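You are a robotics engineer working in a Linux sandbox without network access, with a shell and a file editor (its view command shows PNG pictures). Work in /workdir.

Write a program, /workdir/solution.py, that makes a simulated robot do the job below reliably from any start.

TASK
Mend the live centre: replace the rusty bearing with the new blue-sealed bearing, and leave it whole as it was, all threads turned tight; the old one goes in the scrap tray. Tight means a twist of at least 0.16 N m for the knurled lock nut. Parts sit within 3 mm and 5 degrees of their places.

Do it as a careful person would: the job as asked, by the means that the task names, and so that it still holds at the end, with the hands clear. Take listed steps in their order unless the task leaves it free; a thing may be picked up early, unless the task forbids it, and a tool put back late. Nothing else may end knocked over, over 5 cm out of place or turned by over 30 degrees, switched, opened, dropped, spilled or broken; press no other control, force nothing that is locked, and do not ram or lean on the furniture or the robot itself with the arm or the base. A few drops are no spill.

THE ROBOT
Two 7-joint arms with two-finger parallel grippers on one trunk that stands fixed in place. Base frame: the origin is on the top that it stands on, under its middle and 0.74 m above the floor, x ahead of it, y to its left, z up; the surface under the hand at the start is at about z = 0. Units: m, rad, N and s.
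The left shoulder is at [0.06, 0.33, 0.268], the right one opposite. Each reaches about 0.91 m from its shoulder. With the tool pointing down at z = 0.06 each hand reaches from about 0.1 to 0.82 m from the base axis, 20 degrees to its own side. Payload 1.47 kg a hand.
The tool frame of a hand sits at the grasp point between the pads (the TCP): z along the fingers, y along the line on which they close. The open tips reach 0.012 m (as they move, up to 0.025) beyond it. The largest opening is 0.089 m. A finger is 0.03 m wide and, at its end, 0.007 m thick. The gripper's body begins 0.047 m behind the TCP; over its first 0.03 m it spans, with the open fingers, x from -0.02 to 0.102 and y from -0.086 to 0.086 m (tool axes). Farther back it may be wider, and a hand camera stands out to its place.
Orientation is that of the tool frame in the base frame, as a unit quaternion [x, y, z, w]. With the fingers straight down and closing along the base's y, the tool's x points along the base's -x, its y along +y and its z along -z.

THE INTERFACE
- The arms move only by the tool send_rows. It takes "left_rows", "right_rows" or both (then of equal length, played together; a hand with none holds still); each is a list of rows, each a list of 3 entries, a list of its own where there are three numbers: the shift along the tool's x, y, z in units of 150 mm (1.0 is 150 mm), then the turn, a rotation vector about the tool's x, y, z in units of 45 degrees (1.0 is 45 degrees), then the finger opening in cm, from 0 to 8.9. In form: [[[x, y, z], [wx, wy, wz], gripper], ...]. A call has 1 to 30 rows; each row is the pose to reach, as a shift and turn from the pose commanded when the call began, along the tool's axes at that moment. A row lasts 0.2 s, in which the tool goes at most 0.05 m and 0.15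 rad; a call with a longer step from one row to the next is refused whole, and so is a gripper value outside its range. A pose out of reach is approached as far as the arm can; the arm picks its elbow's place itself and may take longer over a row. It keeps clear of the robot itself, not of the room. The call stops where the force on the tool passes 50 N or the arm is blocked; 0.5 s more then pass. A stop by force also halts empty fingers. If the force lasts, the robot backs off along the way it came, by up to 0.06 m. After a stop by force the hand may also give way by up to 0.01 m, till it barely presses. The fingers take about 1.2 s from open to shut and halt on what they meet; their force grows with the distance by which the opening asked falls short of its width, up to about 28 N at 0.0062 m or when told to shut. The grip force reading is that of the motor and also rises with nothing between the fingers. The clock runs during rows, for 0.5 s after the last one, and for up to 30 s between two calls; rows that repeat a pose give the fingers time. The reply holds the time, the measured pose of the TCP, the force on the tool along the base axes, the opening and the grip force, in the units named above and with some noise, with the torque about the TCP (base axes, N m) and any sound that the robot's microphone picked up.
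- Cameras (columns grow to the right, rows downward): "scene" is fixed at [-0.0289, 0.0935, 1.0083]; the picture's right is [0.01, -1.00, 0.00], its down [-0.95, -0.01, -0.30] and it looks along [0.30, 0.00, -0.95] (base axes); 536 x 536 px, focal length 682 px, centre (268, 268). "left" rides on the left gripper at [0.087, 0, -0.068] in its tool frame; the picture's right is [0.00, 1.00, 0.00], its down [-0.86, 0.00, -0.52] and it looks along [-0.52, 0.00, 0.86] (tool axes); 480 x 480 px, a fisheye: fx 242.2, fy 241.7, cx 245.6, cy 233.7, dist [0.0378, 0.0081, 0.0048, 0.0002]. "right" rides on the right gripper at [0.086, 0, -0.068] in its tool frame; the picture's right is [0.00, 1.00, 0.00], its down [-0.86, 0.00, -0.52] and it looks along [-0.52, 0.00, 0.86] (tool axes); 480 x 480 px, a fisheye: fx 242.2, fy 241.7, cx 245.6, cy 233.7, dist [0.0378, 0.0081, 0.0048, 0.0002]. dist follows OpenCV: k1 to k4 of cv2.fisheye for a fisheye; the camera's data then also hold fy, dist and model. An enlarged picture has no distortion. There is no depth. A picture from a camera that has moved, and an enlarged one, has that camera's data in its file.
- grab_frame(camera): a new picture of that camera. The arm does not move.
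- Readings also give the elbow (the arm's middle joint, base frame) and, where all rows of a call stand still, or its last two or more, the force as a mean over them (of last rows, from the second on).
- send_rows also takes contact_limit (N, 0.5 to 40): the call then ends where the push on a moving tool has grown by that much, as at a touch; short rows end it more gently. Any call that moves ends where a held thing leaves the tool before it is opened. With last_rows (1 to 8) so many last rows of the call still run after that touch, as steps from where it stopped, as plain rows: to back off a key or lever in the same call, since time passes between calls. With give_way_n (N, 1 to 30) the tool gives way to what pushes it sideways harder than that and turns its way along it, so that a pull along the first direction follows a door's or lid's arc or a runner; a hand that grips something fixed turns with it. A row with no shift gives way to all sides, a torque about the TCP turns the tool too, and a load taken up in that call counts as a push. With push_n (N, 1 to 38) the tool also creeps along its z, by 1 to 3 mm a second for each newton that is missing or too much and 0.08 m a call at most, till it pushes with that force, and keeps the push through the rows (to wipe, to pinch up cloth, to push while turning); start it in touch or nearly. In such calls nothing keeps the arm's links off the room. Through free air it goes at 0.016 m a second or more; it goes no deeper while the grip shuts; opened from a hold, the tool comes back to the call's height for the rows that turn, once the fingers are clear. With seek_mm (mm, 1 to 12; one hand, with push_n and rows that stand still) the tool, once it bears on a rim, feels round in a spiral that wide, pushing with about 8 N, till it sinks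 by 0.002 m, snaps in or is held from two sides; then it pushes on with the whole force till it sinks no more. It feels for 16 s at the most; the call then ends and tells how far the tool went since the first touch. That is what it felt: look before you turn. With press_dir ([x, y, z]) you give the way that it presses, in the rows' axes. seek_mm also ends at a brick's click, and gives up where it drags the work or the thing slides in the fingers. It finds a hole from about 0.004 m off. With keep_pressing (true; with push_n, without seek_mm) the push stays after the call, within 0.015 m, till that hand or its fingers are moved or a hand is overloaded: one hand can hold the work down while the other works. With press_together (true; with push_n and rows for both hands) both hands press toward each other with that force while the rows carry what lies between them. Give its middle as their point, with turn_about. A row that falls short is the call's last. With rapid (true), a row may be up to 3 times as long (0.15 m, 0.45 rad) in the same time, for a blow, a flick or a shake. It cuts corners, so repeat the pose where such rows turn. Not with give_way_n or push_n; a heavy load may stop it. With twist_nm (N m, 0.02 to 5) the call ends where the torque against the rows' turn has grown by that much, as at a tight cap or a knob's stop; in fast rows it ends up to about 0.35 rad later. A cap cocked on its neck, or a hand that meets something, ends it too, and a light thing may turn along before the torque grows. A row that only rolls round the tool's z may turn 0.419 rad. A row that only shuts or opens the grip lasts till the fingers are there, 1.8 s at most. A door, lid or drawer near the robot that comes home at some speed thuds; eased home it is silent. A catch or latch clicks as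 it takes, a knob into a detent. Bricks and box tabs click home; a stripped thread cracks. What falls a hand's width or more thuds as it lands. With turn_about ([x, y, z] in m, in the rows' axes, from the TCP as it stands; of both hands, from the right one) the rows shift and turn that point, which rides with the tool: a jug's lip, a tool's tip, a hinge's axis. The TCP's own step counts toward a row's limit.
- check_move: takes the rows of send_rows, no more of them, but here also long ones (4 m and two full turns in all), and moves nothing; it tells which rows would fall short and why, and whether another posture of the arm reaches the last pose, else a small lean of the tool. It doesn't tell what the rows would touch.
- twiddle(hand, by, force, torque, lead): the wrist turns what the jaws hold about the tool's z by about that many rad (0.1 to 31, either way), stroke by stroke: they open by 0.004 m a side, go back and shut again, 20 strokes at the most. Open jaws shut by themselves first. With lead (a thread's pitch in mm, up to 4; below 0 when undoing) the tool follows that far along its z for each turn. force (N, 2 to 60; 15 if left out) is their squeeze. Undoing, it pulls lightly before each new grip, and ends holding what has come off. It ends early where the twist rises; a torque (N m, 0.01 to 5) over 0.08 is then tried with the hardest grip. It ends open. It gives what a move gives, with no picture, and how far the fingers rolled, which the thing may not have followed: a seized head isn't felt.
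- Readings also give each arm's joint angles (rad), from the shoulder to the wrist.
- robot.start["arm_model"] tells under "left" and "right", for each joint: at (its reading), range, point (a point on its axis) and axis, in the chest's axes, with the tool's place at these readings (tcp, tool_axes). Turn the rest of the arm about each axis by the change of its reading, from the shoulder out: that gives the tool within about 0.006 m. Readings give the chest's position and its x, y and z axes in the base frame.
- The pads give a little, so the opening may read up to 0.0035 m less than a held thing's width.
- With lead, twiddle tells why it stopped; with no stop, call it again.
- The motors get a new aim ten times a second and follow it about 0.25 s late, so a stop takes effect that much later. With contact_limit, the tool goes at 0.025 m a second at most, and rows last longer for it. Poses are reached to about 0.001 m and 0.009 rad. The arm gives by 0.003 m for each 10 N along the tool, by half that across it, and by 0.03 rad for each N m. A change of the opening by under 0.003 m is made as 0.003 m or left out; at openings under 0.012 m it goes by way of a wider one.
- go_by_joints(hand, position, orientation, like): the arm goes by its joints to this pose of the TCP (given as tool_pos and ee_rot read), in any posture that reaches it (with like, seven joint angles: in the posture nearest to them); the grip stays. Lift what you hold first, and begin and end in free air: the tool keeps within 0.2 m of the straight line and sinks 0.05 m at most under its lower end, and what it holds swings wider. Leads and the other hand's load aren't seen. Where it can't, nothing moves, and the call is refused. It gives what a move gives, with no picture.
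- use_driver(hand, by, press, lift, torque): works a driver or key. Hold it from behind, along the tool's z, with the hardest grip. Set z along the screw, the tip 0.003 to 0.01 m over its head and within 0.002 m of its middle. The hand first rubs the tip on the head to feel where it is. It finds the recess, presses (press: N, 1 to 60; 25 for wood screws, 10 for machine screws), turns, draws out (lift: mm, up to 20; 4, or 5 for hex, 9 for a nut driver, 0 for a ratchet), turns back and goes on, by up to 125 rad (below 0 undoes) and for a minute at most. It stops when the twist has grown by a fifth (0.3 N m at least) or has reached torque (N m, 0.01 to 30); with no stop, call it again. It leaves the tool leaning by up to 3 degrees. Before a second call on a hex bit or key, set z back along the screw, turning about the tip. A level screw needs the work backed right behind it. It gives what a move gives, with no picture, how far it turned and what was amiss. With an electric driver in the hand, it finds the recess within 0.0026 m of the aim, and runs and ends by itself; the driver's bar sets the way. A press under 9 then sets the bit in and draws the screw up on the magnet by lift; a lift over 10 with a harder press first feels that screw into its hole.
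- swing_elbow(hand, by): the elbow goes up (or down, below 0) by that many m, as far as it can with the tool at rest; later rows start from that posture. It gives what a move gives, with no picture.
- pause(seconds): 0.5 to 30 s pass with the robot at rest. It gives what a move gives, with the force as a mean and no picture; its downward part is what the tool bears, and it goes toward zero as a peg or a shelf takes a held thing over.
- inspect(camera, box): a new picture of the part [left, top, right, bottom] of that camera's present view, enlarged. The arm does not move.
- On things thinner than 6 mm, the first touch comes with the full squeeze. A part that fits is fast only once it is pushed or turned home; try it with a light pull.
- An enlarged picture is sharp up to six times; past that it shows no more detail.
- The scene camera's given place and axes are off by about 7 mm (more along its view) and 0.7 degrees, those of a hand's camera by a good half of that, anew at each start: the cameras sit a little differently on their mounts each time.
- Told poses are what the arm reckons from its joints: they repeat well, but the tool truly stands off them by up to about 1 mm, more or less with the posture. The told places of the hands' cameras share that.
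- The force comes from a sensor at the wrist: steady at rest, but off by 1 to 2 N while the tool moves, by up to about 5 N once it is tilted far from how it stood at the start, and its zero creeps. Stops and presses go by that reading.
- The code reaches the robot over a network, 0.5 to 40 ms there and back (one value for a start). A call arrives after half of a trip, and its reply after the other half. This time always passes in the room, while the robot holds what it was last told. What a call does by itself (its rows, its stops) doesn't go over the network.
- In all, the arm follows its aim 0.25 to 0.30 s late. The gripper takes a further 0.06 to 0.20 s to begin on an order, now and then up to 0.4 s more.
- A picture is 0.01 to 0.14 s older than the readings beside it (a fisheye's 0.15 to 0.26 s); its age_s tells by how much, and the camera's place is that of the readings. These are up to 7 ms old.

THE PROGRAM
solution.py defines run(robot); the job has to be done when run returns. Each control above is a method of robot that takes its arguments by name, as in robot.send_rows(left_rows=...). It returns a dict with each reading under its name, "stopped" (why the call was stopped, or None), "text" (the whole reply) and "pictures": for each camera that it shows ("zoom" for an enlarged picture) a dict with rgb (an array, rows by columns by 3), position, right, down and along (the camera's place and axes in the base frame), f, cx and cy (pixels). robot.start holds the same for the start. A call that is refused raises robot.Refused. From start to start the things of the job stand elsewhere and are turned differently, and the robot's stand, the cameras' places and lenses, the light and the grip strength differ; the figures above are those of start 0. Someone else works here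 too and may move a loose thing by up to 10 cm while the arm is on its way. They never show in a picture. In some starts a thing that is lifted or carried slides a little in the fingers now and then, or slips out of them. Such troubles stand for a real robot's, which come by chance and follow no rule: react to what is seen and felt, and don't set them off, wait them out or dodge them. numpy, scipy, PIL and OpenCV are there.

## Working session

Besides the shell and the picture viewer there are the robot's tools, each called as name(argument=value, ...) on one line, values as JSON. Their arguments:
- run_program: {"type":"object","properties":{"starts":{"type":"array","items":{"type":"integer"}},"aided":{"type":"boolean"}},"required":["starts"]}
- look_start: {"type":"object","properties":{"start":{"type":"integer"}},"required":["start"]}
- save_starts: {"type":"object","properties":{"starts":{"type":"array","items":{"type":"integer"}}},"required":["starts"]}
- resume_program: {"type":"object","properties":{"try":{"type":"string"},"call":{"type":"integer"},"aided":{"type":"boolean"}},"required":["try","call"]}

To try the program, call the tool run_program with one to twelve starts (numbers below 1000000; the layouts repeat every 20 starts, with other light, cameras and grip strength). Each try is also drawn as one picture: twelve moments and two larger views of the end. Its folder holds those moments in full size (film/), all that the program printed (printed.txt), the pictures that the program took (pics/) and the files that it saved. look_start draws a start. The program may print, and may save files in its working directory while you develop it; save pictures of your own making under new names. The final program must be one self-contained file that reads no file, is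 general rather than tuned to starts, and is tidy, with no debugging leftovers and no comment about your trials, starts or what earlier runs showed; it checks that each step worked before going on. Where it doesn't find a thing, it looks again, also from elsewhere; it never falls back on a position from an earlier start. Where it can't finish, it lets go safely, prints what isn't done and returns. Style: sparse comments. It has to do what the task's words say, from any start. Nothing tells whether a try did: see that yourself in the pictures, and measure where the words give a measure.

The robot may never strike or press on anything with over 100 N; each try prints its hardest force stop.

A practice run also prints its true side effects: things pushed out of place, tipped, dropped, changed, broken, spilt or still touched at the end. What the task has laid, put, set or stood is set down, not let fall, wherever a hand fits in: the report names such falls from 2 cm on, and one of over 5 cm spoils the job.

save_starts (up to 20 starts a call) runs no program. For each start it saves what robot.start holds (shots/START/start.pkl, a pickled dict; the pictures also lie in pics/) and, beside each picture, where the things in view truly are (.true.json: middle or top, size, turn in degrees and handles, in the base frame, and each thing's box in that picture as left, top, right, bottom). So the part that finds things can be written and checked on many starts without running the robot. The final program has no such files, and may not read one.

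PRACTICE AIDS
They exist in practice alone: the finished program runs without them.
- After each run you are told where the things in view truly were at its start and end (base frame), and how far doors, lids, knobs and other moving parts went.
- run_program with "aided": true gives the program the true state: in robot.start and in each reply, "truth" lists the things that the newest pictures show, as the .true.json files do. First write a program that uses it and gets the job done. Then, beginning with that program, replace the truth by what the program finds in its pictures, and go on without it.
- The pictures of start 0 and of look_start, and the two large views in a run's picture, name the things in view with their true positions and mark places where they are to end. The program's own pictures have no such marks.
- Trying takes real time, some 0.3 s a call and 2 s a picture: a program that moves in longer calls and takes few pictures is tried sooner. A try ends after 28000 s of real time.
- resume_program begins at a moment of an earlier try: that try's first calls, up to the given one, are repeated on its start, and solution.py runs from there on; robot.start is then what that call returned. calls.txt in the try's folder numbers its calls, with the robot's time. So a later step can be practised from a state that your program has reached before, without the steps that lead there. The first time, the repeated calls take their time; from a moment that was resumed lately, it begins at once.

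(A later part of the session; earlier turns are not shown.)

View /workdir/runs/038_start254/film.png

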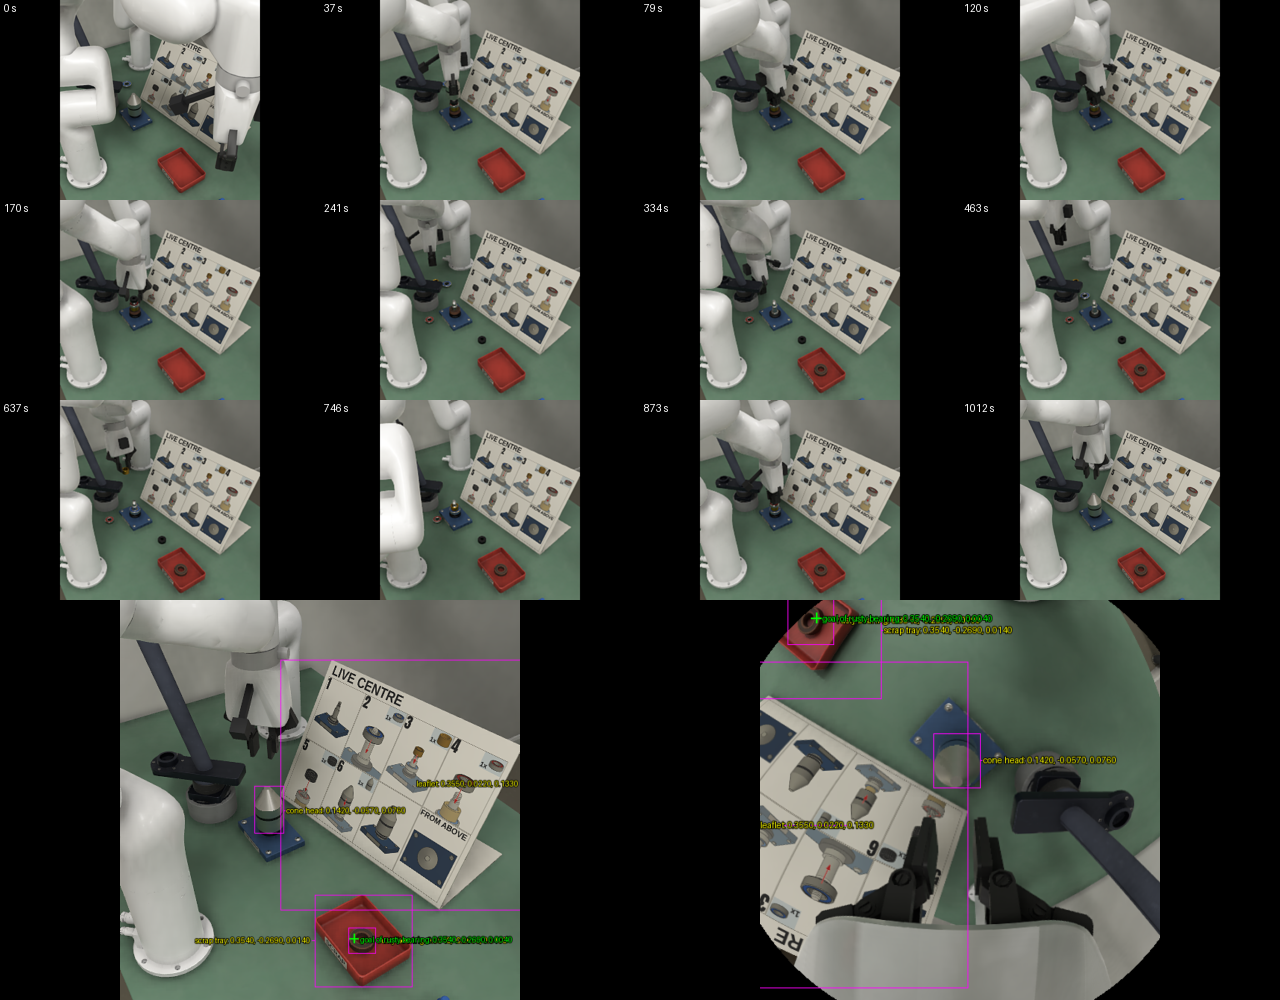

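```bash
cd /workdir; for s in 184 198; do echo == $s; grep -B22 -A6 "Trying again" runs/038_start$s/log.txt | cut -c1-200; done; grep -h felt runs/038_start*/log.txt | awk '{print $2,$(NF-4)}' | sort | awk '{a[$1]=a[$1]" "$2} END{for(k in a) print k,a[k]}'
```

```text
== 184
      #227 396.3 send4 p=[0.2596, 0.1594, 0.1378] yaw=-135 tilt=0.2 F=[-0.1, -0.1, 0.3] Tz=0.000 w=0.0488  
      #228 397.1 send1 p=[0.2601, 0.1599, 0.1483] yaw=-135 tilt=0.2 F=[0.1, -0.3, 0.1] Tz=0.010 w=0.0488  
      #229 398.4 send1 p=[0.2601, 0.1599, 0.1482] yaw=-135 tilt=0.2 F=[0.1, -0.2, 0.3] Tz=0.000 w=0.0240  
      #230 399.3 send1 p=[0.2601, 0.1599, 0.1482] yaw=-135 tilt=0.2 F=[0.0, -0.2, 0.3] Tz=0.000 w=0.0240  
   hover right [0.26   0.1603 0.1485] strain 0.00 q [ 1.103  0.279  0.087  1.927 -0.033  0.935 -2.717]
      #232 403.4 send18 p=[0.2604, 0.1604, 0.1021] yaw=-135 tilt=0.2 F=[-0.4, -0.3, 0.9] Tz=0.010 w=0.0240 {'contact_limit': 5} stopped in row 18 (right hand): the force on the tool change
      #233 404.9 send4 p=[0.2598, 0.1599, 0.1491] yaw=-135 tilt=0.2 F=[-0.1, -0.3, -0.1] Tz=0.010 w=0.0240  
   felt red bearing True 0.1 mm over its seat
>> fit_on lock nut t=405 #233
>> pick_up lock nut t=405 #233
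      #234 406.1 send1 p=[0.26, 0.1599, 0.1491] yaw=-135 tilt=0.2 F=[-0.1, -0.3, -0.2] Tz=0.000 w=0.0480  
      #235 408.9 go_b p=[0.2774, 0.0309, 0.1396] yaw=135 tilt=0.3 F=[0.0, -0.2, 0.0] Tz=0.010 w=0.0480  
   hover right [0.277  0.0314 0.1395] strain 0.00 q [ 1.031 -0.038 -0.002  2.36  -0.002  0.819 -1.326]
   score lock nut ['1.00']
   score lock nut ['0.97']
   share 0.83
   confirm lock nut True 
      #239 410.7 send1 p=[0.2763, 0.0318, 0.1395] yaw=135 tilt=0.1 F=[0.1, -0.1, 0.1] Tz=0.010 w=0.0480  
   hover right [0.2766 0.0319 0.1395] strain 0.00 q [ 1.031 -0.037  0.     2.358 -0.002  0.819 -1.325]
      #241 411.8 send3 p=[0.2764, 0.0314, 0.0702] yaw=135 tilt=0.2 F=[-0.2, -0.1, 0.1] Tz=0.000 w=0.0480  
      #242 415.4 send15 p=[0.2764, 0.0318, 0.0273] yaw=135 tilt=0.2 F=[0.2, -0.1, 0.5] Tz=0.010 w=0.0480 {'contact_limit': 5} 
      #243 417.1 send2 p=[0.2764, 0.0319, 0.0273] yaw=135 tilt=0.2 F=[0.0, -0.2, 0.3] Tz=0.010 w=0.0000  
Trying again: the fingers have not closed on the lock nut as they should.
>> recover lock nut t=417 #243
      #244 418.7 send1 p=[0.2764, 0.0319, 0.0273] yaw=135 tilt=0.2 F=[0.0, -0.1, 0.4] Tz=0.000 w=0.0452  
      #245 421.0 send9 p=[0.277, 0.0315, 0.1502] yaw=135 tilt=0.3 F=[-0.2, -0.2, 0.2] Tz=0.000 w=0.0452  
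      #246 422.2 send1 p=[0.2766, 0.0319, 0.1501] yaw=135 tilt=0.1 F=[-0.2, -0.4, 0.3] Tz=0.010 w=0.0244  
      #247 423.7 go_b p=[0.2597, 0.1608, 0.1502] yaw=113 tilt=0.4 F=[0.2, -0.4, 0.3] Tz=0.010 w=0.0244  
   hover right [0.26   0.1603 0.1505] strain 0.00 q [ 1.157  0.281  0.03   1.915 -0.01   0.953 -0.773]
== 198
      #213 374.5 send5 p=[0.2593, 0.159, 0.141] yaw=68 tilt=0.5 F=[0.1, -0.3, 0.0] Tz=-0.010 w=0.0440  
      #214 375.3 send1 p=[0.259, 0.1585, 0.1555] yaw=68 tilt=0.5 F=[-0.5, 0.0, 0.1] Tz=-0.020 w=0.0440  
      #215 376.4 send1 p=[0.2591, 0.1585, 0.1556] yaw=68 tilt=0.5 F=[0.0, -0.4, 0.0] Tz=-0.030 w=0.0240  
      #216 377.3 send1 p=[0.2614, 0.1599, 0.1555] yaw=67 tilt=0.3 F=[-0.2, -0.2, 0.4] Tz=-0.010 w=0.0240  
   hover left [0.261  0.1599 0.1555] strain 0.00 q [ 0.684 -0.665  0.014  2.834  0.016  0.97   1.861]
      #218 382.6 send24 p=[0.2617, 0.1595, 0.0913] yaw=67 tilt=0.3 F=[-0.6, 0.1, 1.6] Tz=-0.010 w=0.0240 {'contact_limit': 5} stopped in row 24 (left hand): the force on the tool changed
      #219 384.2 send5 p=[0.2615, 0.1602, 0.1558] yaw=67 tilt=0.4 F=[-0.4, -0.2, 0.2] Tz=-0.010 w=0.0240  
   felt spacer True 0.3 mm over its seat
>> fit_on red bearing t=384 #219
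>> pick_up red bearing t=384 #219
      #220 385.6 send1 p=[0.2615, 0.1602, 0.1558] yaw=67 tilt=0.4 F=[-0.1, -0.4, 0.0] Tz=-0.010 w=0.0531  
      #221 387.7 go_b p=[0.1633, 0.0331, 0.1377] yaw=-0 tilt=0.1 F=[0.1, 0.2, 0.4] Tz=-0.010 w=0.0531  
   hover left [0.1636 0.033  0.1379] strain 0.00 q [ 1.189 -0.405  0.051  2.716  0.024  0.829  1.215]
   score red bearing ['1.00']
   score red bearing ['1.00']
   share 0.91
   confirm red bearing True 
      #225 389.4 send1 p=[0.1641, 0.0332, 0.1377] yaw=0 tilt=0.3 F=[-0.1, 0.3, 0.3] Tz=-0.010 w=0.0531  
   hover left [0.1646 0.0326 0.1379] strain 0.00 q [ 1.187 -0.407  0.049  2.717  0.026  0.827  1.215]
      #227 390.5 send3 p=[0.1641, 0.0329, 0.0724] yaw=0 tilt=0.1 F=[-0.3, -0.2, 0.4] Tz=-0.010 w=0.0531  
      #228 394.3 send16 p=[0.1644, 0.0329, 0.0256] yaw=0 tilt=0.0 F=[-0.6, 0.1, 0.1] Tz=0.000 w=0.0531 {'contact_limit': 5} 
      #229 396.1 send2 p=[0.1644, 0.033, 0.0257] yaw=0 tilt=0.0 F=[-0.5, -0.1, 0.2] Tz=0.000 w=0.0000  
Trying again: the fingers have not closed on the red bearing as they should.
>> recover red bearing t=396 #229
      #230 397.6 send1 p=[0.1644, 0.0329, 0.0256] yaw=0 tilt=0.0 F=[-0.7, -0.2, 0.1] Tz=0.000 w=0.0509  
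      #231 400.0 send9 p=[0.1645, 0.033, 0.1487] yaw=0 tilt=0.1 F=[-0.4, -0.2, 0.2] Tz=-0.020 w=0.0509  
      #232 401.2 send1 p=[0.1645, 0.033, 0.1487] yaw=0 tilt=0.1 F=[-0.2, -0.2, 0.0] Tz=-0.010 w=0.0240  
      #233 402.6 go_b p=[0.2607, 0.1601, 0.1485] yaw=23 tilt=0.1 F=[0.4, -0.3, -0.1] Tz=-0.020 w=0.0240  
   hover left [0.261  0.1599 0.1485] strain 0.00 q [ 0.675 -0.654  0.026  2.85   0.023  0.944  1.08 ]
lock  -0.1 -6.1 0.3 0.4 0.5 0.5 0.5 0.5 0.8 0.8 0.8 0.9 1.0 10.5
spacer  -0.1 -0.2 -6.4 0.1 0.1 0.2 0.3 0.3 0.3 0.4 0.5 0.5 0.6
red  -0.0 -0.0 -0.5 -5.8 -6.1 0.1 0.1 0.2 0.2 0.2 0.3 0.3 0.4 0.5 0.6
cone  -0.4 -0.7 -1.0 -1.1 0.1 0.1 0.2 0.2 0.6 0.6 0.6 1.6
blue  -0.0 -0.0 -0.3 -5.9 -6.3 0.1 0.1 0.2 0.2 0.3 0.3 0.6 0.6 0.7
```

```bash
cd /workdir && awk '/fit_on blue/{f=1} /fit_on spacer/{f=0} f' runs/038_start254/log.txt | cut -c1-190 | grep -v "search\|score\|share" | head -230
```

```text
>> fit_on blue bearing t=274 #147
>> pick_up blue bearing t=274 #147
      #148 275.2 send1 p=[0.3543, -0.2689, 0.1371] yaw=-135 tilt=0.1 F=[0.3, 1.1, -0.1] Tz=0.000 w=0.0600  
      #149 277.4 go_b p=[0.354, -0.2688, 0.3308] yaw=-135 tilt=0.2 F=[0.5, 0.9, 0.0] Tz=0.010 w=0.0600  
      #150 280.0 go_b p=[0.0105, 0.128, 0.33] yaw=23 tilt=11.6 F=[0.6, 0.7, 0.1] Tz=0.000 w=0.0600  
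      REFUSED go_by_joints it found no way there; nothing moved
      #151 281.0 send2 p=[0.0115, 0.1358, 0.2989] yaw=23 tilt=11.5 F=[0.4, 0.5, 0.2] Tz=-0.010 w=0.0600  
      #152 282.0 send2 p=[0.012, 0.1402, 0.2658] yaw=23 tilt=12.0 F=[0.2, 1.0, 0.2] Tz=-0.020 w=0.0600  
      #153 282.9 send2 p=[0.0115, 0.1413, 0.2338] yaw=22 tilt=11.9 F=[0.6, 0.7, 0.2] Tz=-0.010 w=0.0600  
      #154 283.9 send2 p=[0.0117, 0.1392, 0.201] yaw=22 tilt=12.0 F=[0.6, 0.7, -0.1] Tz=-0.020 w=0.0600  
      #155 284.9 send2 p=[0.0117, 0.135, 0.1701] yaw=22 tilt=11.9 F=[0.2, 0.8, 0.3] Tz=-0.010 w=0.0600  
      #156 286.5 send2 p=[0.0107, 0.1275, 0.1396] yaw=23 tilt=11.6 F=[0.4, 0.5, 0.0] Tz=0.000 w=0.0600  
   hover right [0.0112 0.1277 0.1398] strain 0.24 q [ 1.288  0.068  0.468  2.257 -0.318  0.805  1.578]
   confirm blue bearing True 
      #160 289.2 go_b p=[0.0435, 0.1422, 0.1374] yaw=45 tilt=0.4 F=[0.4, 1.1, -0.2] Tz=0.000 w=0.0600  
   hover right [0.0438 0.142  0.1373] strain 0.60 q [ 1.534  0.127  0.073  2.164 -0.009  0.857  0.826]
      #162 290.2 send2 p=[0.0441, 0.1421, 0.0793] yaw=45 tilt=0.2 F=[0.2, 0.7, 0.2] Tz=0.000 w=0.0600  
      #163 294.4 send18 p=[0.0435, 0.142, 0.0253] yaw=45 tilt=0.2 F=[0.4, 0.9, -0.3] Tz=0.000 w=0.0600 {'contact_limit': 5} 
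      #164 296.0 send2 p=[0.0436, 0.1418, 0.0253] yaw=45 tilt=0.2 F=[0.5, 0.9, 0.1] Tz=0.000 w=0.0420  
      #165 298.1 send8 p=[0.0433, 0.1418, 0.1371] yaw=45 tilt=0.2 F=[0.2, 1.1, -0.8] Tz=-0.010 w=0.0420  
   SQUEEZE 15.8 cost 27.9 [0.0438 0.142  0.1373] [ 0.1417 -0.0562  0.1373] blue bearing
      REFUSED go_by_joints it found no way there; nothing moved
      #166 299.3 send1 p=[0.044, 0.1443, 0.1553] yaw=45 tilt=0.2 F=[0.3, 0.8, -1.2] Tz=0.000 w=0.0420  
      #167 300.1 send1 p=[0.0436, 0.146, 0.1716] yaw=45 tilt=0.1 F=[0.6, 0.8, -1.3] Tz=0.000 w=0.0420  
      #168 300.8 send1 p=[0.0435, 0.1462, 0.1715] yaw=45 tilt=0.1 F=[0.5, 0.9, -0.9] Tz=0.000 w=0.0420  
   SQUEEZE 4.0 cost 31.1 [0.0437 0.1465 0.1715] [ 0.1417 -0.0562  0.1373] blue bearing
      REFUSED go_by_joints it found no way there; nothing moved
      #169 301.9 send1 p=[0.0435, 0.1461, 0.1716] yaw=45 tilt=0.1 F=[0.5, 0.6, -1.1] Tz=0.010 w=0.0420  
      #170 302.7 send1 p=[0.0435, 0.1461, 0.1715] yaw=45 tilt=0.1 F=[0.3, 0.8, -1.0] Tz=0.010 w=0.0420  
   SQUEEZE 3.9 cost 30.4 [0.0435 0.1461 0.1715] [ 0.1417 -0.0562  0.1373] blue bearing
      REFUSED go_by_joints it found no way there; nothing moved
      #171 303.7 send1 p=[0.0435, 0.1461, 0.1715] yaw=45 tilt=0.1 F=[0.4, 0.6, -1.1] Tz=0.000 w=0.0420  
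      #172 304.4 send1 p=[0.0435, 0.1461, 0.1715] yaw=45 tilt=0.1 F=[0.4, 0.7, -1.0] Tz=0.010 w=0.0420  
   SQUEEZE 3.9 cost 30.6 [0.0435 0.1461 0.1715] [ 0.1417 -0.0562  0.1373] blue bearing
      REFUSED go_by_joints it found no way there; nothing moved
      #173 305.3 send1 p=[0.0435, 0.1461, 0.1715] yaw=45 tilt=0.1 F=[0.2, 0.9, -1.1] Tz=0.010 w=0.0420  
      #174 306.1 send1 p=[0.0435, 0.1461, 0.1715] yaw=45 tilt=0.1 F=[0.5, 0.7, -1.2] Tz=0.010 w=0.0420  
   SQUEEZE 3.9 cost 31.0 [0.0435 0.1461 0.1715] [ 0.1417 -0.0562  0.1373] blue bearing
      REFUSED go_by_joints it found no way there; nothing moved
      #175 307.0 send1 p=[0.0435, 0.1461, 0.1715] yaw=45 tilt=0.1 F=[0.6, 0.9, -1.0] Tz=0.010 w=0.0420  
      #176 307.8 send1 p=[0.0435, 0.1461, 0.1715] yaw=45 tilt=0.1 F=[0.5, 1.0, -1.3] Tz=0.010 w=0.0420  
   SQUEEZE 3.9 cost 30.5 [0.0435 0.1461 0.1715] [ 0.1417 -0.0562  0.1373] blue bearing
      REFUSED go_by_joints it found no way there; nothing moved
      #177 308.7 send1 p=[0.0435, 0.1461, 0.1715] yaw=45 tilt=0.1 F=[0.6, 1.1, -1.1] Tz=0.010 w=0.0420  
      #178 309.5 send1 p=[0.0435, 0.1461, 0.1715] yaw=45 tilt=0.1 F=[0.3, 0.9, -1.0] Tz=0.010 w=0.0420  
   SQUEEZE 3.9 cost 31.3 [0.0435 0.1461 0.1715] [ 0.1417 -0.0562  0.1373] blue bearing
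      REFUSED go_by_joints it found no way there; nothing moved
      #179 310.4 send1 p=[0.0435, 0.1461, 0.1715] yaw=45 tilt=0.1 F=[0.5, 0.9, -1.1] Tz=0.010 w=0.0420  
      #180 311.2 send1 p=[0.0435, 0.1461, 0.1715] yaw=45 tilt=0.1 F=[0.6, 0.7, -0.9] Tz=0.010 w=0.0420  
   SQUEEZE 3.9 cost 30.8 [0.0435 0.1461 0.1715] [ 0.1417 -0.0562  0.1373] blue bearing
      REFUSED go_by_joints it found no way there; nothing moved
      #181 312.2 send1 p=[0.0435, 0.1461, 0.1715] yaw=45 tilt=0.1 F=[0.4, 0.8, -1.0] Tz=0.010 w=0.0420  
      #182 312.9 send1 p=[0.0435, 0.1461, 0.1715] yaw=45 tilt=0.1 F=[0.6, 0.7, -1.1] Tz=0.000 w=0.0420  
Trying again: the hand cannot get there.
>> recover blue bearing t=313 #182
>> fit_on blue bearing t=313 #182
>> put_by blue bearing t=313 #182
>> park blue bearing t=313 #182
      #183 315.6 go_b p=[0.0258, 0.0943, 0.1702] yaw=45 tilt=0.2 F=[0.8, 0.5, -1.0] Tz=0.000 w=0.0420  
      #184 316.5 go_b p=[0.0268, 0.0943, 0.1371] yaw=45 tilt=0.2 F=[0.5, 0.7, -0.8] Tz=0.010 w=0.0420  
   hover right [0.026  0.0945 0.1373] strain 0.08 q [ 1.543 -0.019  0.106  2.344  0.005  0.817  0.86 ]
      #186 317.7 send3 p=[0.0263, 0.0939, 0.0502] yaw=45 tilt=0.2 F=[0.6, 1.0, -0.5] Tz=0.000 w=0.0420  
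      #187 320.5 send12 p=[0.0261, 0.0945, 0.0249] yaw=45 tilt=0.2 F=[0.3, 0.9, 0.6] Tz=0.000 w=0.0420 {'contact_limit': 4} stopped in row 12 (right hand): the force on the tool change
      #188 322.1 send2 p=[0.0261, 0.0944, 0.0249] yaw=45 tilt=0.2 F=[0.1, 0.5, 0.1] Tz=0.000 w=0.0560  
      #189 324.3 send8 p=[0.0263, 0.0946, 0.138] yaw=45 tilt=0.2 F=[0.3, 0.7, -0.2] Tz=0.000 w=0.0560  
>> pick_up blue bearing t=324 #189
      #190 325.6 send1 p=[0.0263, 0.0946, 0.137] yaw=45 tilt=0.2 F=[0.2, 0.9, 0.1] Tz=0.000 w=0.0600  
      #191 327.1 send1 p=[0.0263, 0.0947, 0.137] yaw=45 tilt=0.1 F=[0.3, 1.0, -0.1] Tz=0.000 w=0.0600  
   hover right [0.026  0.0945 0.1373] strain 0.05 q [ 1.583 -0.017  0.066  2.344  0.003  0.815  0.862]
   confirm blue bearing True 
      #195 328.9 send1 p=[0.0263, 0.0947, 0.137] yaw=45 tilt=0.1 F=[0.3, 0.9, 0.0] Tz=0.000 w=0.0600  
   hover right [0.0258 0.095  0.1373] strain 0.05 q [ 1.583 -0.017  0.066  2.344  0.003  0.815  0.862]
      #197 330.1 send2 p=[0.0257, 0.0948, 0.0791] yaw=45 tilt=0.1 F=[0.1, 0.2, 0.5] Tz=0.000 w=0.0600  
      #198 334.4 send18 p=[0.0258, 0.0955, 0.0299] yaw=45 tilt=0.2 F=[0.1, 0.7, -0.1] Tz=0.000 w=0.0600 {'contact_limit': 5} stopped in row 18 (right hand): the force on the tool change
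Trying again: the fingers met something on the way to the blue bearing.
>> recover blue bearing t=334 #198
      #199 336.6 send8 p=[0.0258, 0.0944, 0.1501] yaw=45 tilt=0.1 F=[0.5, 0.6, 0.0] Tz=0.010 w=0.0600  
      #200 338.2 send1 p=[0.0258, 0.0945, 0.15] yaw=45 tilt=0.1 F=[0.4, 0.9, 0.0] Tz=0.000 w=0.0239  
      #201 339.6 go_b p=[0.0256, 0.0954, 0.25] yaw=45 tilt=0.2 F=[0.4, 0.6, -0.4] Tz=0.000 w=0.0239  
      #202 342.5 go_b p=[0.1416, -0.0564, 0.25] yaw=-90 tilt=0.3 F=[0.4, 1.0, -0.1] Tz=0.010 w=0.0239  
      #203 343.7 go_b p=[0.1419, -0.0559, 0.1498] yaw=-90 tilt=0.1 F=[0.8, 0.7, 0.0] Tz=0.000 w=0.0239  
   hover right [ 0.1417 -0.0562  0.1495] strain 4.49 q [ 1.218 -0.548  0.063  2.777  0.042  0.913  2.815]
      #205 349.9 send28 p=[0.1416, -0.0564, 0.0671] yaw=-90 tilt=0.2 F=[0.2, 0.7, 0.1] Tz=0.010 w=0.0239 {'contact_limit': 5} 
      #206 351.7 send6 p=[0.1416, -0.0567, 0.149] yaw=-90 tilt=0.2 F=[0.2, 1.0, -0.5] Tz=0.000 w=0.0239  
   felt blue bearing False -5.9 mm over its seat
>> hunt blue bearing t=352 #206
      #207 352.9 go_b p=[0.1411, -0.0562, 0.25] yaw=-90 tilt=0.2 F=[0.4, 0.8, 0.0] Tz=0.000 w=0.0239  
      #208 354.0 go_b p=[0.0753, 0.0089, 0.2997] yaw=-60 tilt=0.2 F=[0.5, 1.1, 0.2] Tz=0.000 w=0.0239  
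      REFUSED go_by_joints it found no way there; nothing moved
      #211 356.4 send6 p=[0.0554, 0.0273, 0.3024] yaw=-20 tilt=0.3 F=[0.0, 0.8, 0.2] Tz=0.000 w=0.0239  
      #212 357.9 send5 p=[0.0331, 0.044, 0.3041] yaw=20 tilt=0.1 F=[0.3, 1.1, -0.4] Tz=0.010 w=0.0239  
      #213 359.5 send5 p=[0.0093, 0.0588, 0.3047] yaw=61 tilt=0.3 F=[1.0, 1.0, -0.4] Tz=0.010 w=0.0239  
      #214 361.1 send5 p=[-0.0171, 0.0725, 0.3048] yaw=100 tilt=0.3 F=[0.1, 0.7, 0.1] Tz=-0.010 w=0.0239  
      #215 362.7 send5 p=[-0.0449, 0.0853, 0.3026] yaw=140 tilt=0.2 F=[0.4, 0.9, -0.2] Tz=0.010 w=0.0239  
      #216 365.1 send5 p=[-0.0742, 0.095, 0.3005] yaw=-180 tilt=0.2 F=[0.5, 0.9, 0.2] Tz=0.000 w=0.0239  
      #219 368.1 go_b p=[-0.0746, 0.0951, 0.4196] yaw=-180 tilt=0.2 F=[0.5, 1.4, 0.3] Tz=0.000 w=0.0239  
      #220 368.9 go_b p=[-0.047, 0.0956, 0.42] yaw=-180 tilt=0.1 F=[0.6, 1.0, -0.5] Tz=0.000 w=0.0239  
      REFUSED go_by_joints it found no way there; nothing moved
      #221 370.0 send2 p=[-0.0489, 0.1026, 0.3868] yaw=-180 tilt=0.3 F=[0.3, 0.8, 0.2] Tz=0.000 w=0.0239  
      #222 370.9 send2 p=[-0.05, 0.1075, 0.3535] yaw=-180 tilt=0.3 F=[0.1, 1.0, 0.1] Tz=-0.010 w=0.0239  
      #223 371.9 send2 p=[-0.05, 0.1091, 0.3201] yaw=-180 tilt=0.3 F=[0.7, 0.6, -0.1] Tz=0.000 w=0.0239  
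      #224 372.9 send2 p=[-0.0504, 0.1072, 0.2864] yaw=-180 tilt=0.3 F=[0.5, 1.3, 0.0] Tz=-0.010 w=0.0239  
      #225 374.2 send2 p=[-0.0494, 0.1026, 0.253] yaw=-180 tilt=0.3 F=[0.8, 0.8, -0.3] Tz=0.000 w=0.0239  
      #226 376.1 send2 p=[-0.0472, 0.0953, 0.2203] yaw=-180 tilt=0.3 F=[0.8, 1.5, 0.0] Tz=0.010 w=0.0239  
      #229 378.5 go_b p=[-0.0473, 0.0954, 0.4204] yaw=-180 tilt=0.2 F=[0.3, 0.6, -0.3] Tz=0.000 w=0.0239  
      #230 383.6 go_b p=[0.0617, 0.0316, 0.4197] yaw=-60 tilt=0.2 F=[0.5, 0.8, -0.1] Tz=0.010 w=0.0239  
      #231 385.1 go_b p=[0.062, 0.0314, 0.2203] yaw=-60 tilt=0.1 F=[0.7, 0.9, 0.2] Tz=0.010 w=0.0239  
      #234 386.9 go_b p=[0.0626, 0.0317, 0.3297] yaw=-60 tilt=0.3 F=[0.8, 0.9, -0.1] Tz=0.000 w=0.0239  
      #235 388.5 go_b p=[0.1574, 0.0157, 0.3296] yaw=-31 tilt=0.1 F=[0.5, 0.8, 0.3] Tz=0.010 w=0.0239  
   SQUEEZE 72.0 cost 76.6 [0.1573 0.0164 0.33  ] [-0.1043  0.1758  0.33  ] None
      #238 395.2 go_b p=[0.0234, -0.0574, 0.3301] yaw=-91 tilt=0.1 F=[0.1, 1.2, -0.1] Tz=0.010 w=0.0239  
   examine blue bearing True [0.0258 0.095  0.006 ]  [0. 0. 1.]
>> fit_on blue bearing t=395 #240
>> pick_up blue bearing t=395 #240
      #241 397.2 send1 p=[0.0232, -0.0573, 0.3301] yaw=-91 tilt=0.2 F=[0.3, 1.2, -0.2] Tz=0.010 w=0.0600  
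      #242 400.0 go_b p=[0.036, 0.1004, 0.33] yaw=-158 tilt=0.0 F=[0.5, 1.6, 0.2] Tz=0.010 w=0.0600  
      #243 401.4 go_b p=[0.0365, 0.1001, 0.138] yaw=-157 tilt=0.0 F=[0.3, 0.7, -0.1] Tz=0.010 w=0.0600  
   hover right [0.0361 0.1    0.1373] strain 0.43 q [ 1.527 -0.003  0.099  2.325  0.     0.822 -1.909]
   confirm blue bearing True 
      #247 404.6 go_b p=[0.022, 0.0984, 0.1373] yaw=135 tilt=0.3 F=[0.0, 1.1, -0.2] Tz=0.010 w=0.0600  
   hover right [0.0216 0.0986 0.1373] strain 0.58 q [ 1.504 -0.007  0.155  2.33  -0.002  0.815 -0.698]
      #249 405.8 send2 p=[0.0217, 0.0978, 0.0787] yaw=135 tilt=0.0 F=[0.4, 0.6, -0.2] Tz=0.000 w=0.0600  
      #250 409.9 send18 p=[0.0213, 0.0988, 0.0256] yaw=135 tilt=0.0 F=[0.5, 1.3, 0.2] Tz=0.000 w=0.0600 {'contact_limit': 5} 
      #251 411.7 send2 p=[0.0213, 0.0988, 0.0255] yaw=135 tilt=0.0 F=[0.5, 1.1, -0.2] Tz=0.000 w=0.0000  
Trying again: the fingers have not closed on the blue bearing as they should.
>> recover blue bearing t=412 #251
      #252 413.5 send1 p=[0.0212, 0.0986, 0.0256] yaw=135 tilt=0.0 F=[0.4, 0.5, 0.2] Tz=0.000 w=0.0580  
      #253 415.9 send9 p=[0.0219, 0.0983, 0.1495] yaw=135 tilt=0.0 F=[0.2, 1.3, 0.0] Tz=0.000 w=0.0580  
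      #254 417.3 send1 p=[0.022, 0.0984, 0.1495] yaw=135 tilt=0.1 F=[0.4, 1.1, -0.2] Tz=0.000 w=0.0239  
      #255 418.6 go_b p=[0.0214, 0.0987, 0.2502] yaw=135 tilt=0.3 F=[0.5, 0.7, 0.2] Tz=0.000 w=0.0243  
      #256 421.1 go_b p=[0.1421, -0.0563, 0.25] yaw=-158 tilt=0.3 F=[-0.3, 0.7, -0.1] Tz=0.010 w=0.0239  
      #257 422.3 go_b p=[0.1415, -0.0567, 0.1493] yaw=-158 tilt=0.1 F=[0.3, 0.7, 0.4] Tz=0.010 w=0.0239  
   hover right [ 0.1417 -0.0562  0.1495] strain 0.29 q [ 1.276 -0.55   0.005  2.782  0.005  0.911 -2.257]
      #259 428.5 send28 p=[0.1419, -0.056, 0.0667] yaw=-158 tilt=0.2 F=[0.3, 0.7, 0.0] Tz=0.010 w=0.0239 {'contact_limit': 5} 
      #260 430.3 send6 p=[0.1416, -0.0566, 0.1497] yaw=-158 tilt=0.1 F=[0.3, 1.2, -0.5] Tz=0.000 w=0.0243  
   felt blue bearing False -6.3 mm over its seat
>> hunt blue bearing t=430 #260
      #261 431.8 go_b p=[0.1416, -0.056, 0.3297] yaw=-158 tilt=0.3 F=[-0.1, 0.6, 0.0] Tz=0.000 w=0.0239  
      REFUSED go_by_joints it found no way there; nothing moved
      #262 432.8 send2 p=[0.1188, -0.0243, 0.3357] yaw=-161 tilt=0.0 F=[0.4, 0.9, 0.0] Tz=0.010 w=0.0239  
      #263 433.8 send2 p=[0.0901, 0.0062, 0.3396] yaw=-165 tilt=0.1 F=[0.1, 0.6, 0.2] Tz=0.000 w=0.0239  
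      #264 434.7 send2 p=[0.0563, 0.0338, 0.3408] yaw=-169 tilt=0.2 F=[0.0, 0.9, -0.2] Tz=0.000 w=0.0239  
      #265 435.7 send2 p=[0.0177, 0.0589, 0.3396] yaw=-173 tilt=0.1 F=[0.2, 0.7, -0.1] Tz=0.010 w=0.0239  
      #266 436.7 send2 p=[-0.026, 0.079, 0.3362] yaw=-176 tilt=0.1 F=[0.2, 1.2, 0.3] Tz=0.000 w=0.0239  
      #267 438.7 send2 p=[-0.0746, 0.0944, 0.3295] yaw=180 tilt=0.2 F=[0.2, 1.0, -0.1] Tz=0.010 w=0.0239  
      REFUSED go_by_joints it found no way there; nothing moved
      #268 439.9 send1 p=[-0.0752, 0.0945, 0.3246] yaw=180 tilt=0.3 F=[0.3, 0.7, 0.1] Tz=0.010 w=0.0239  
      #269 441.0 send1 p=[-0.0747, 0.0943, 0.32] yaw=180 tilt=0.3 F=[0.1, 0.8, 0.3] Tz=0.000 w=0.0239  
      #270 442.1 send1 p=[-0.0752, 0.0945, 0.3148] yaw=180 tilt=0.2 F=[0.3, 1.1, -0.1] Tz=0.010 w=0.0239  
      #271 443.1 send1 p=[-0.075, 0.0944, 0.3103] yaw=180 tilt=0.3 F=[0.1, 0.7, 0.2] Tz=0.000 w=0.0239  
      #272 443.9 send1 p=[-0.0748, 0.0946, 0.3051] yaw=180 tilt=0.3 F=[0.5, 0.8, -0.1] Tz=0.000 w=0.0239  
      #273 445.0 send1 p=[-0.0747, 0.0948, 0.3002] yaw=180 tilt=0.3 F=[0.2, 0.7, 0.3] Tz=0.010 w=0.0239  
      #276 447.4 go_b p=[-0.0748, 0.0947, 0.4195] yaw=180 tilt=0.2 F=[-0.1, 1.1, 0.0] Tz=0.000 w=0.0243  
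      #277 452.5 go_b p=[0.0762, 0.0082, 0.4196] yaw=-60 tilt=0.2 F=[0.3, 0.5, -0.2] Tz=0.000 w=0.0239  
      #278 453.7 go_b p=[0.0764, 0.0077, 0.3002] yaw=-60 tilt=0.3 F=[0.4, 0.5, -0.1] Tz=0.000 w=0.0239  
      #281 455.7 go_b p=[0.0762, 0.0079, 0.3297] yaw=-60 tilt=0.2 F=[0.1, 0.4, -0.2] Tz=0.000 w=0.0239  
      #282 460.9 go_b p=[-0.0091, 0.0585, 0.3305] yaw=180 tilt=0.3 F=[0.4, 0.9, 0.0] Tz=-0.010 w=0.0243  
      REFUSED go_by_joints it found no way there; nothing moved
      #283 461.7 send1 p=[-0.0096, 0.0615, 0.3119] yaw=180 tilt=0.2 F=[0.0, 0.9, 0.2] Tz=0.000 w=0.0243  
      #284 462.5 send1 p=[-0.0099, 0.0625, 0.2931] yaw=180 tilt=0.2 F=[0.1, 1.1, -0.2] Tz=0.000 w=0.0243  
      #285 463.3 send1 p=[-0.01, 0.063, 0.275] yaw=180 tilt=0.2 F=[-0.1, 0.9, -0.2] Tz=0.010 w=0.0243  
      #286 464.1 send1 p=[-0.0098, 0.0625, 0.2563] yaw=180 tilt=0.2 F=[0.3, 0.8, 0.0] Tz=0.010 w=0.0239  
      #287 464.8 send1 p=[-0.0096, 0.0604, 0.2378] yaw=180 tilt=0.2 F=[0.5, 0.8, -0.2] Tz=0.000 w=0.0239  
      #288 465.6 send1 p=[-0.0093, 0.0596, 0.2314] yaw=180 tilt=0.2 F=[0.1, 0.5, 0.0] Tz=0.010 w=0.0243  
      #289 466.5 go_b p=[-0.0093, 0.0586, 0.2498] yaw=180 tilt=0.3 F=[0.1, 1.0, -0.1] Tz=0.000 w=0.0239  
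      REFUSED go_by_joints it found no way there; nothing moved
      #290 467.3 send1 p=[-0.0094, 0.059, 0.2447] yaw=180 tilt=0.2 F=[0.6, 0.7, -0.2] Tz=0.000 w=0.0239  
      #291 468.0 send1 p=[-0.0094, 0.0596, 0.2401] yaw=180 tilt=0.3 F=[0.2, 1.1, -0.2] Tz=0.000 w=0.0239  
      #292 468.8 send1 p=[-0.0092, 0.0583, 0.2342] yaw=180 tilt=0.2 F=[-0.1, 0.8, -0.3] Tz=0.000 w=0.0239  
      #293 469.6 send1 p=[-0.0093, 0.0589, 0.2327] yaw=180 tilt=0.2 F=[0.2, 0.9, -0.2] Tz=0.000 w=0.0239  
      #294 470.4 send1 p=[-0.0093, 0.0589, 0.2327] yaw=180 tilt=0.3 F=[0.1, 0.6, 0.0] Tz=0.000 w=0.0239  
      #295 471.2 send1 p=[-0.0092, 0.0589, 0.2327] yaw=180 tilt=0.3 F=[0.3, 0.8, -0.1] Tz=0.000 w=0.0239  
      #296 476.3 go_b p=[0.0759, 0.0073, 0.4199] yaw=-60 tilt=0.3 F=[0.2, 1.1, 0.1] Tz=0.000 w=0.0243  
      #297 481.5 go_b p=[-0.0097, 0.0587, 0.4203] yaw=-180 tilt=0.2 F=[0.1, 0.9, 0.3] Tz=0.000 w=0.0239  
      REFUSED go_by_joints it found no way there; nothing moved
      #298 482.5 send2 p=[-0.0099, 0.0662, 0.3873] yaw=180 tilt=0.2 F=[0.1, 0.8, 0.3] Tz=0.000 w=0.0239  
      #299 483.5 send2 p=[-0.0112, 0.0708, 0.3537] yaw=180 tilt=0.2 F=[0.4, 1.3, 0.1] Tz=0.010 w=0.0239  
      #300 484.5 send2 p=[-0.0113, 0.0725, 0.32] yaw=180 tilt=0.2 F=[0.1, 0.8, -0.2] Tz=0.010 w=0.0239  
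      #301 485.5 send2 p=[-0.0112, 0.0711, 0.2866] yaw=-180 tilt=0.2 F=[0.2, 1.2, 0.0] Tz=0.000 w=0.0239  
      #302 486.4 send2 p=[-0.0105, 0.0667, 0.2528] yaw=-180 tilt=0.2 F=[0.1, 1.0, -0.2] Tz=0.000 w=0.0239  
      #303 487.4 send2 p=[-0.0099, 0.0606, 0.2289] yaw=180 tilt=0.1 F=[0.2, 0.9, 0.0] Tz=0.010 w=0.0239  
   SQUEEZE 9.8 cost 11.3 [-0.0099  0.0606  0.2289] [ 0.0273 -0.005   0.22  ] None
      #304 488.9 go_b p=[-0.0101, 0.0603, 0.4203] yaw=180 tilt=0.2 F=[-0.2, 0.8, 0.3] Tz=0.010 w=0.0243  
      #305 490.9 go_b p=[0.0273, -0.0054, 0.4202] yaw=-120 tilt=0.1 F=[-0.2, 1.1, 0.0] Tz=0.000 w=0.0239  
      #306 492.4 go_b p=[0.0269, -0.0047, 0.22] yaw=-120 tilt=0.2 F=[0.5, 0.9, 0.2] Tz=0.010 w=0.0243  
   SQUEEZE 9.2 cost 10.3 [ 0.0273 -0.005   0.22  ] [-0.067  0.138  0.33 ] None
      #309 494.3 go_b p=[0.0268, -0.0045, 0.4196] yaw=-120 tilt=0.0 F=[0.3, 0.9, 0.1] Tz=0.000 w=0.0239  
      #310 497.1 go_b p=[-0.0675, 0.1384, 0.4198] yaw=149 tilt=0.2 F=[0.0, 1.3, -0.4] Tz=0.010 w=0.0239  
      #311 498.2 go_b p=[-0.0668, 0.1385, 0.3302] yaw=149 tilt=0.3 F=[0.3, 1.0, -0.3] Tz=0.000 w=0.0239  
   SQUEEZE 22.1 cost 23.6 [-0.067  0.138  0.33 ] [ 0.1946 -0.0213  0.33  ] None
      #314 499.8 go_b p=[-0.067, 0.1379, 0.4208] yaw=149 tilt=0.0 F=[0.2, 1.0, -0.1] Tz=0.000 w=0.0239  
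      #315 503.3 go_b p=[0.195, -0.0215, 0.42] yaw=-31 tilt=0.0 F=[0.2, 1.2, 0.0] Tz=0.000 w=0.0239  
      #316 504.4 go_b p=[0.1949, -0.0211, 0.3302] yaw=-31 tilt=0.0 F=[-0.2, 1.1, -0.2] Tz=0.000 w=0.0239  
   examine blue bearing True [0.0638 0.0584 0.006 ]  [0. 0. 1.]
>> fit_on blue bearing t=504 #318
>> pick_up blue bearing t=504 #318
      #319 506.3 send1 p=[0.1949, -0.0211, 0.3302] yaw=-31 tilt=0.0 F=[0.0, 0.8, -0.3] Tz=0.000 w=0.0600  
      #320 508.9 go_b p=[0.048, 0.091, 0.3299] yaw=-67 tilt=11.8 F=[0.1, 0.9, -0.1] Tz=-0.010 w=0.0600  
      #321 510.3 go_b p=[0.049, 0.0908, 0.1396] yaw=-67 tilt=11.6 F=[0.5, 1.1, -0.2] Tz=-0.020 w=0.0604  
      CHECK right hand would fall short: row 1 (row 1: the arm would meet the robot's body; short by 0.039 m and 0.0 rad; no clear posture reaches the last pose from here)
      #323 511.6 go_b p=[0.0487, 0.0906, 0.2501] yaw=-67 tilt=11.2 F=[0.5, 0.9, 0.0] Tz=-0.020 w=0.0600  
      #324 515.1 go_b p=[0.0666, 0.0681, 0.2499] yaw=67 tilt=0.1 F=[0.3, 1.0, -0.3] Tz=0.000 w=0.0600  
      #325 516.2 go_b p=[0.0663, 0.0689, 0.1375] yaw=67 tilt=0.3 F=[-0.2, 1.0, -0.3] Tz=0.000 w=0.0600  
   hover right [0.0665 0.0684 0.1373] strain 5.76 q [ 1.47  -0.101  0.086  2.433  0.01   0.813  0.372]
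   confirm blue bearing True 
      #329 518.4 go_b p=[0.0615, 0.0689, 0.1374] yaw=90 tilt=0.2 F=[0.0, 1.2, -0.1] Tz=0.000 w=0.0600  
   hover right [0.0618 0.069  0.1373] strain 6.99 q [ 1.484 -0.103  0.084  2.435  0.007  0.812 -0.012]
      #331 519.4 send2 p=[0.0621, 0.0685, 0.0787] yaw=90 tilt=0.4 F=[0.0, 0.8, -0.1] Tz=0.010 w=0.0600  
      #332 523.5 send18 p=[0.0617, 0.0691, 0.0249] yaw=90 tilt=0.3 F=[0.6, 0.9, 0.4] Tz=0.000 w=0.0600 {'contact_limit': 5} 
      #333 525.7 send2 p=[0.0617, 0.069, 0.0249] yaw=90 tilt=0.3 F=[0.3, 1.2, 0.3] Tz=0.000 w=0.0420  
      #334 527.8 send8 p=[0.0617, 0.069, 0.1375] yaw=90 tilt=0.2 F=[0.1, 1.2, -0.4] Tz=0.000 w=0.0420  
      #335 530.5 go_b p=[0.132, -0.0519, 0.1369] yaw=157 tilt=0.2 F=[0.1, 1.1, -1.0] Tz=0.010 w=0.0420  
   hover right [ 0.1315 -0.052   0.1373] strain 0.14 q [ 1.309 -0.515  0.007  2.796  0.009  0.86  -1.433]
      #337 537.1 send30 p=[0.131, -0.052, 0.0779] yaw=158 tilt=0.3 F=[-0.3, 1.6, -1.0] Tz=0.000 w=0.0420 {'contact_limit': 8} 
      #338 539.9 send10 p=[0.1312, -0.0515, 0.0611] yaw=158 tilt=0.0 F=[0.0, 0.6, 0.2] Tz=0.010 w=0.0420 {'contact_limit': 8} stopped in row 10 (right hand): the force on the tool change
      #339 541.5 send2 p=[0.1313, -0.0526, 0.061] yaw=158 tilt=0.0 F=[0.2, 0.9, -0.1] Tz=0.000 w=0.0560  
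      #340 543.2 send6 p=[0.1315, -0.0525, 0.1371] yaw=158 tilt=0.1 F=[0.0, 0.8, -0.4] Tz=0.000 w=0.0560  
      #341 544.0 send1 p=[0.1314, -0.0527, 0.1494] yaw=158 tilt=0.1 F=[0.1, 1.1, -0.4] Tz=0.000 w=0.0560  
      #342 545.4 send1 p=[0.1314, -0.0527, 0.1493] yaw=158 tilt=0.1 F=[0.0, 1.2, -0.1] Tz=0.000 w=0.0239  
      #343 546.8 go_b p=[0.1418, -0.0564, 0.1491] yaw=-180 tilt=0.0 F=[0.3, 1.2, 0.3] Tz=0.010 w=0.0239  
   hover right [ 0.1417 -0.0562  0.1495] strain 0.00 q [ 1.276 -0.55   0.005  2.782  0.003  0.909 -1.866]
      #345 552.9 send28 p=[0.1417, -0.0559, 0.0733] yaw=-180 tilt=0.0 F=[0.0, 0.6, 0.7] Tz=0.020 w=0.0239 {'contact_limit': 5} stopped in row 28 (right hand): the force on the tool change
      #346 554.7 send6 p=[0.1415, -0.0569, 0.1493] yaw=180 tilt=0.2 F=[0.3, 0.9, -0.1] Tz=0.000 w=0.0239  
   felt blue bearing True 0.3 mm over its seat
```

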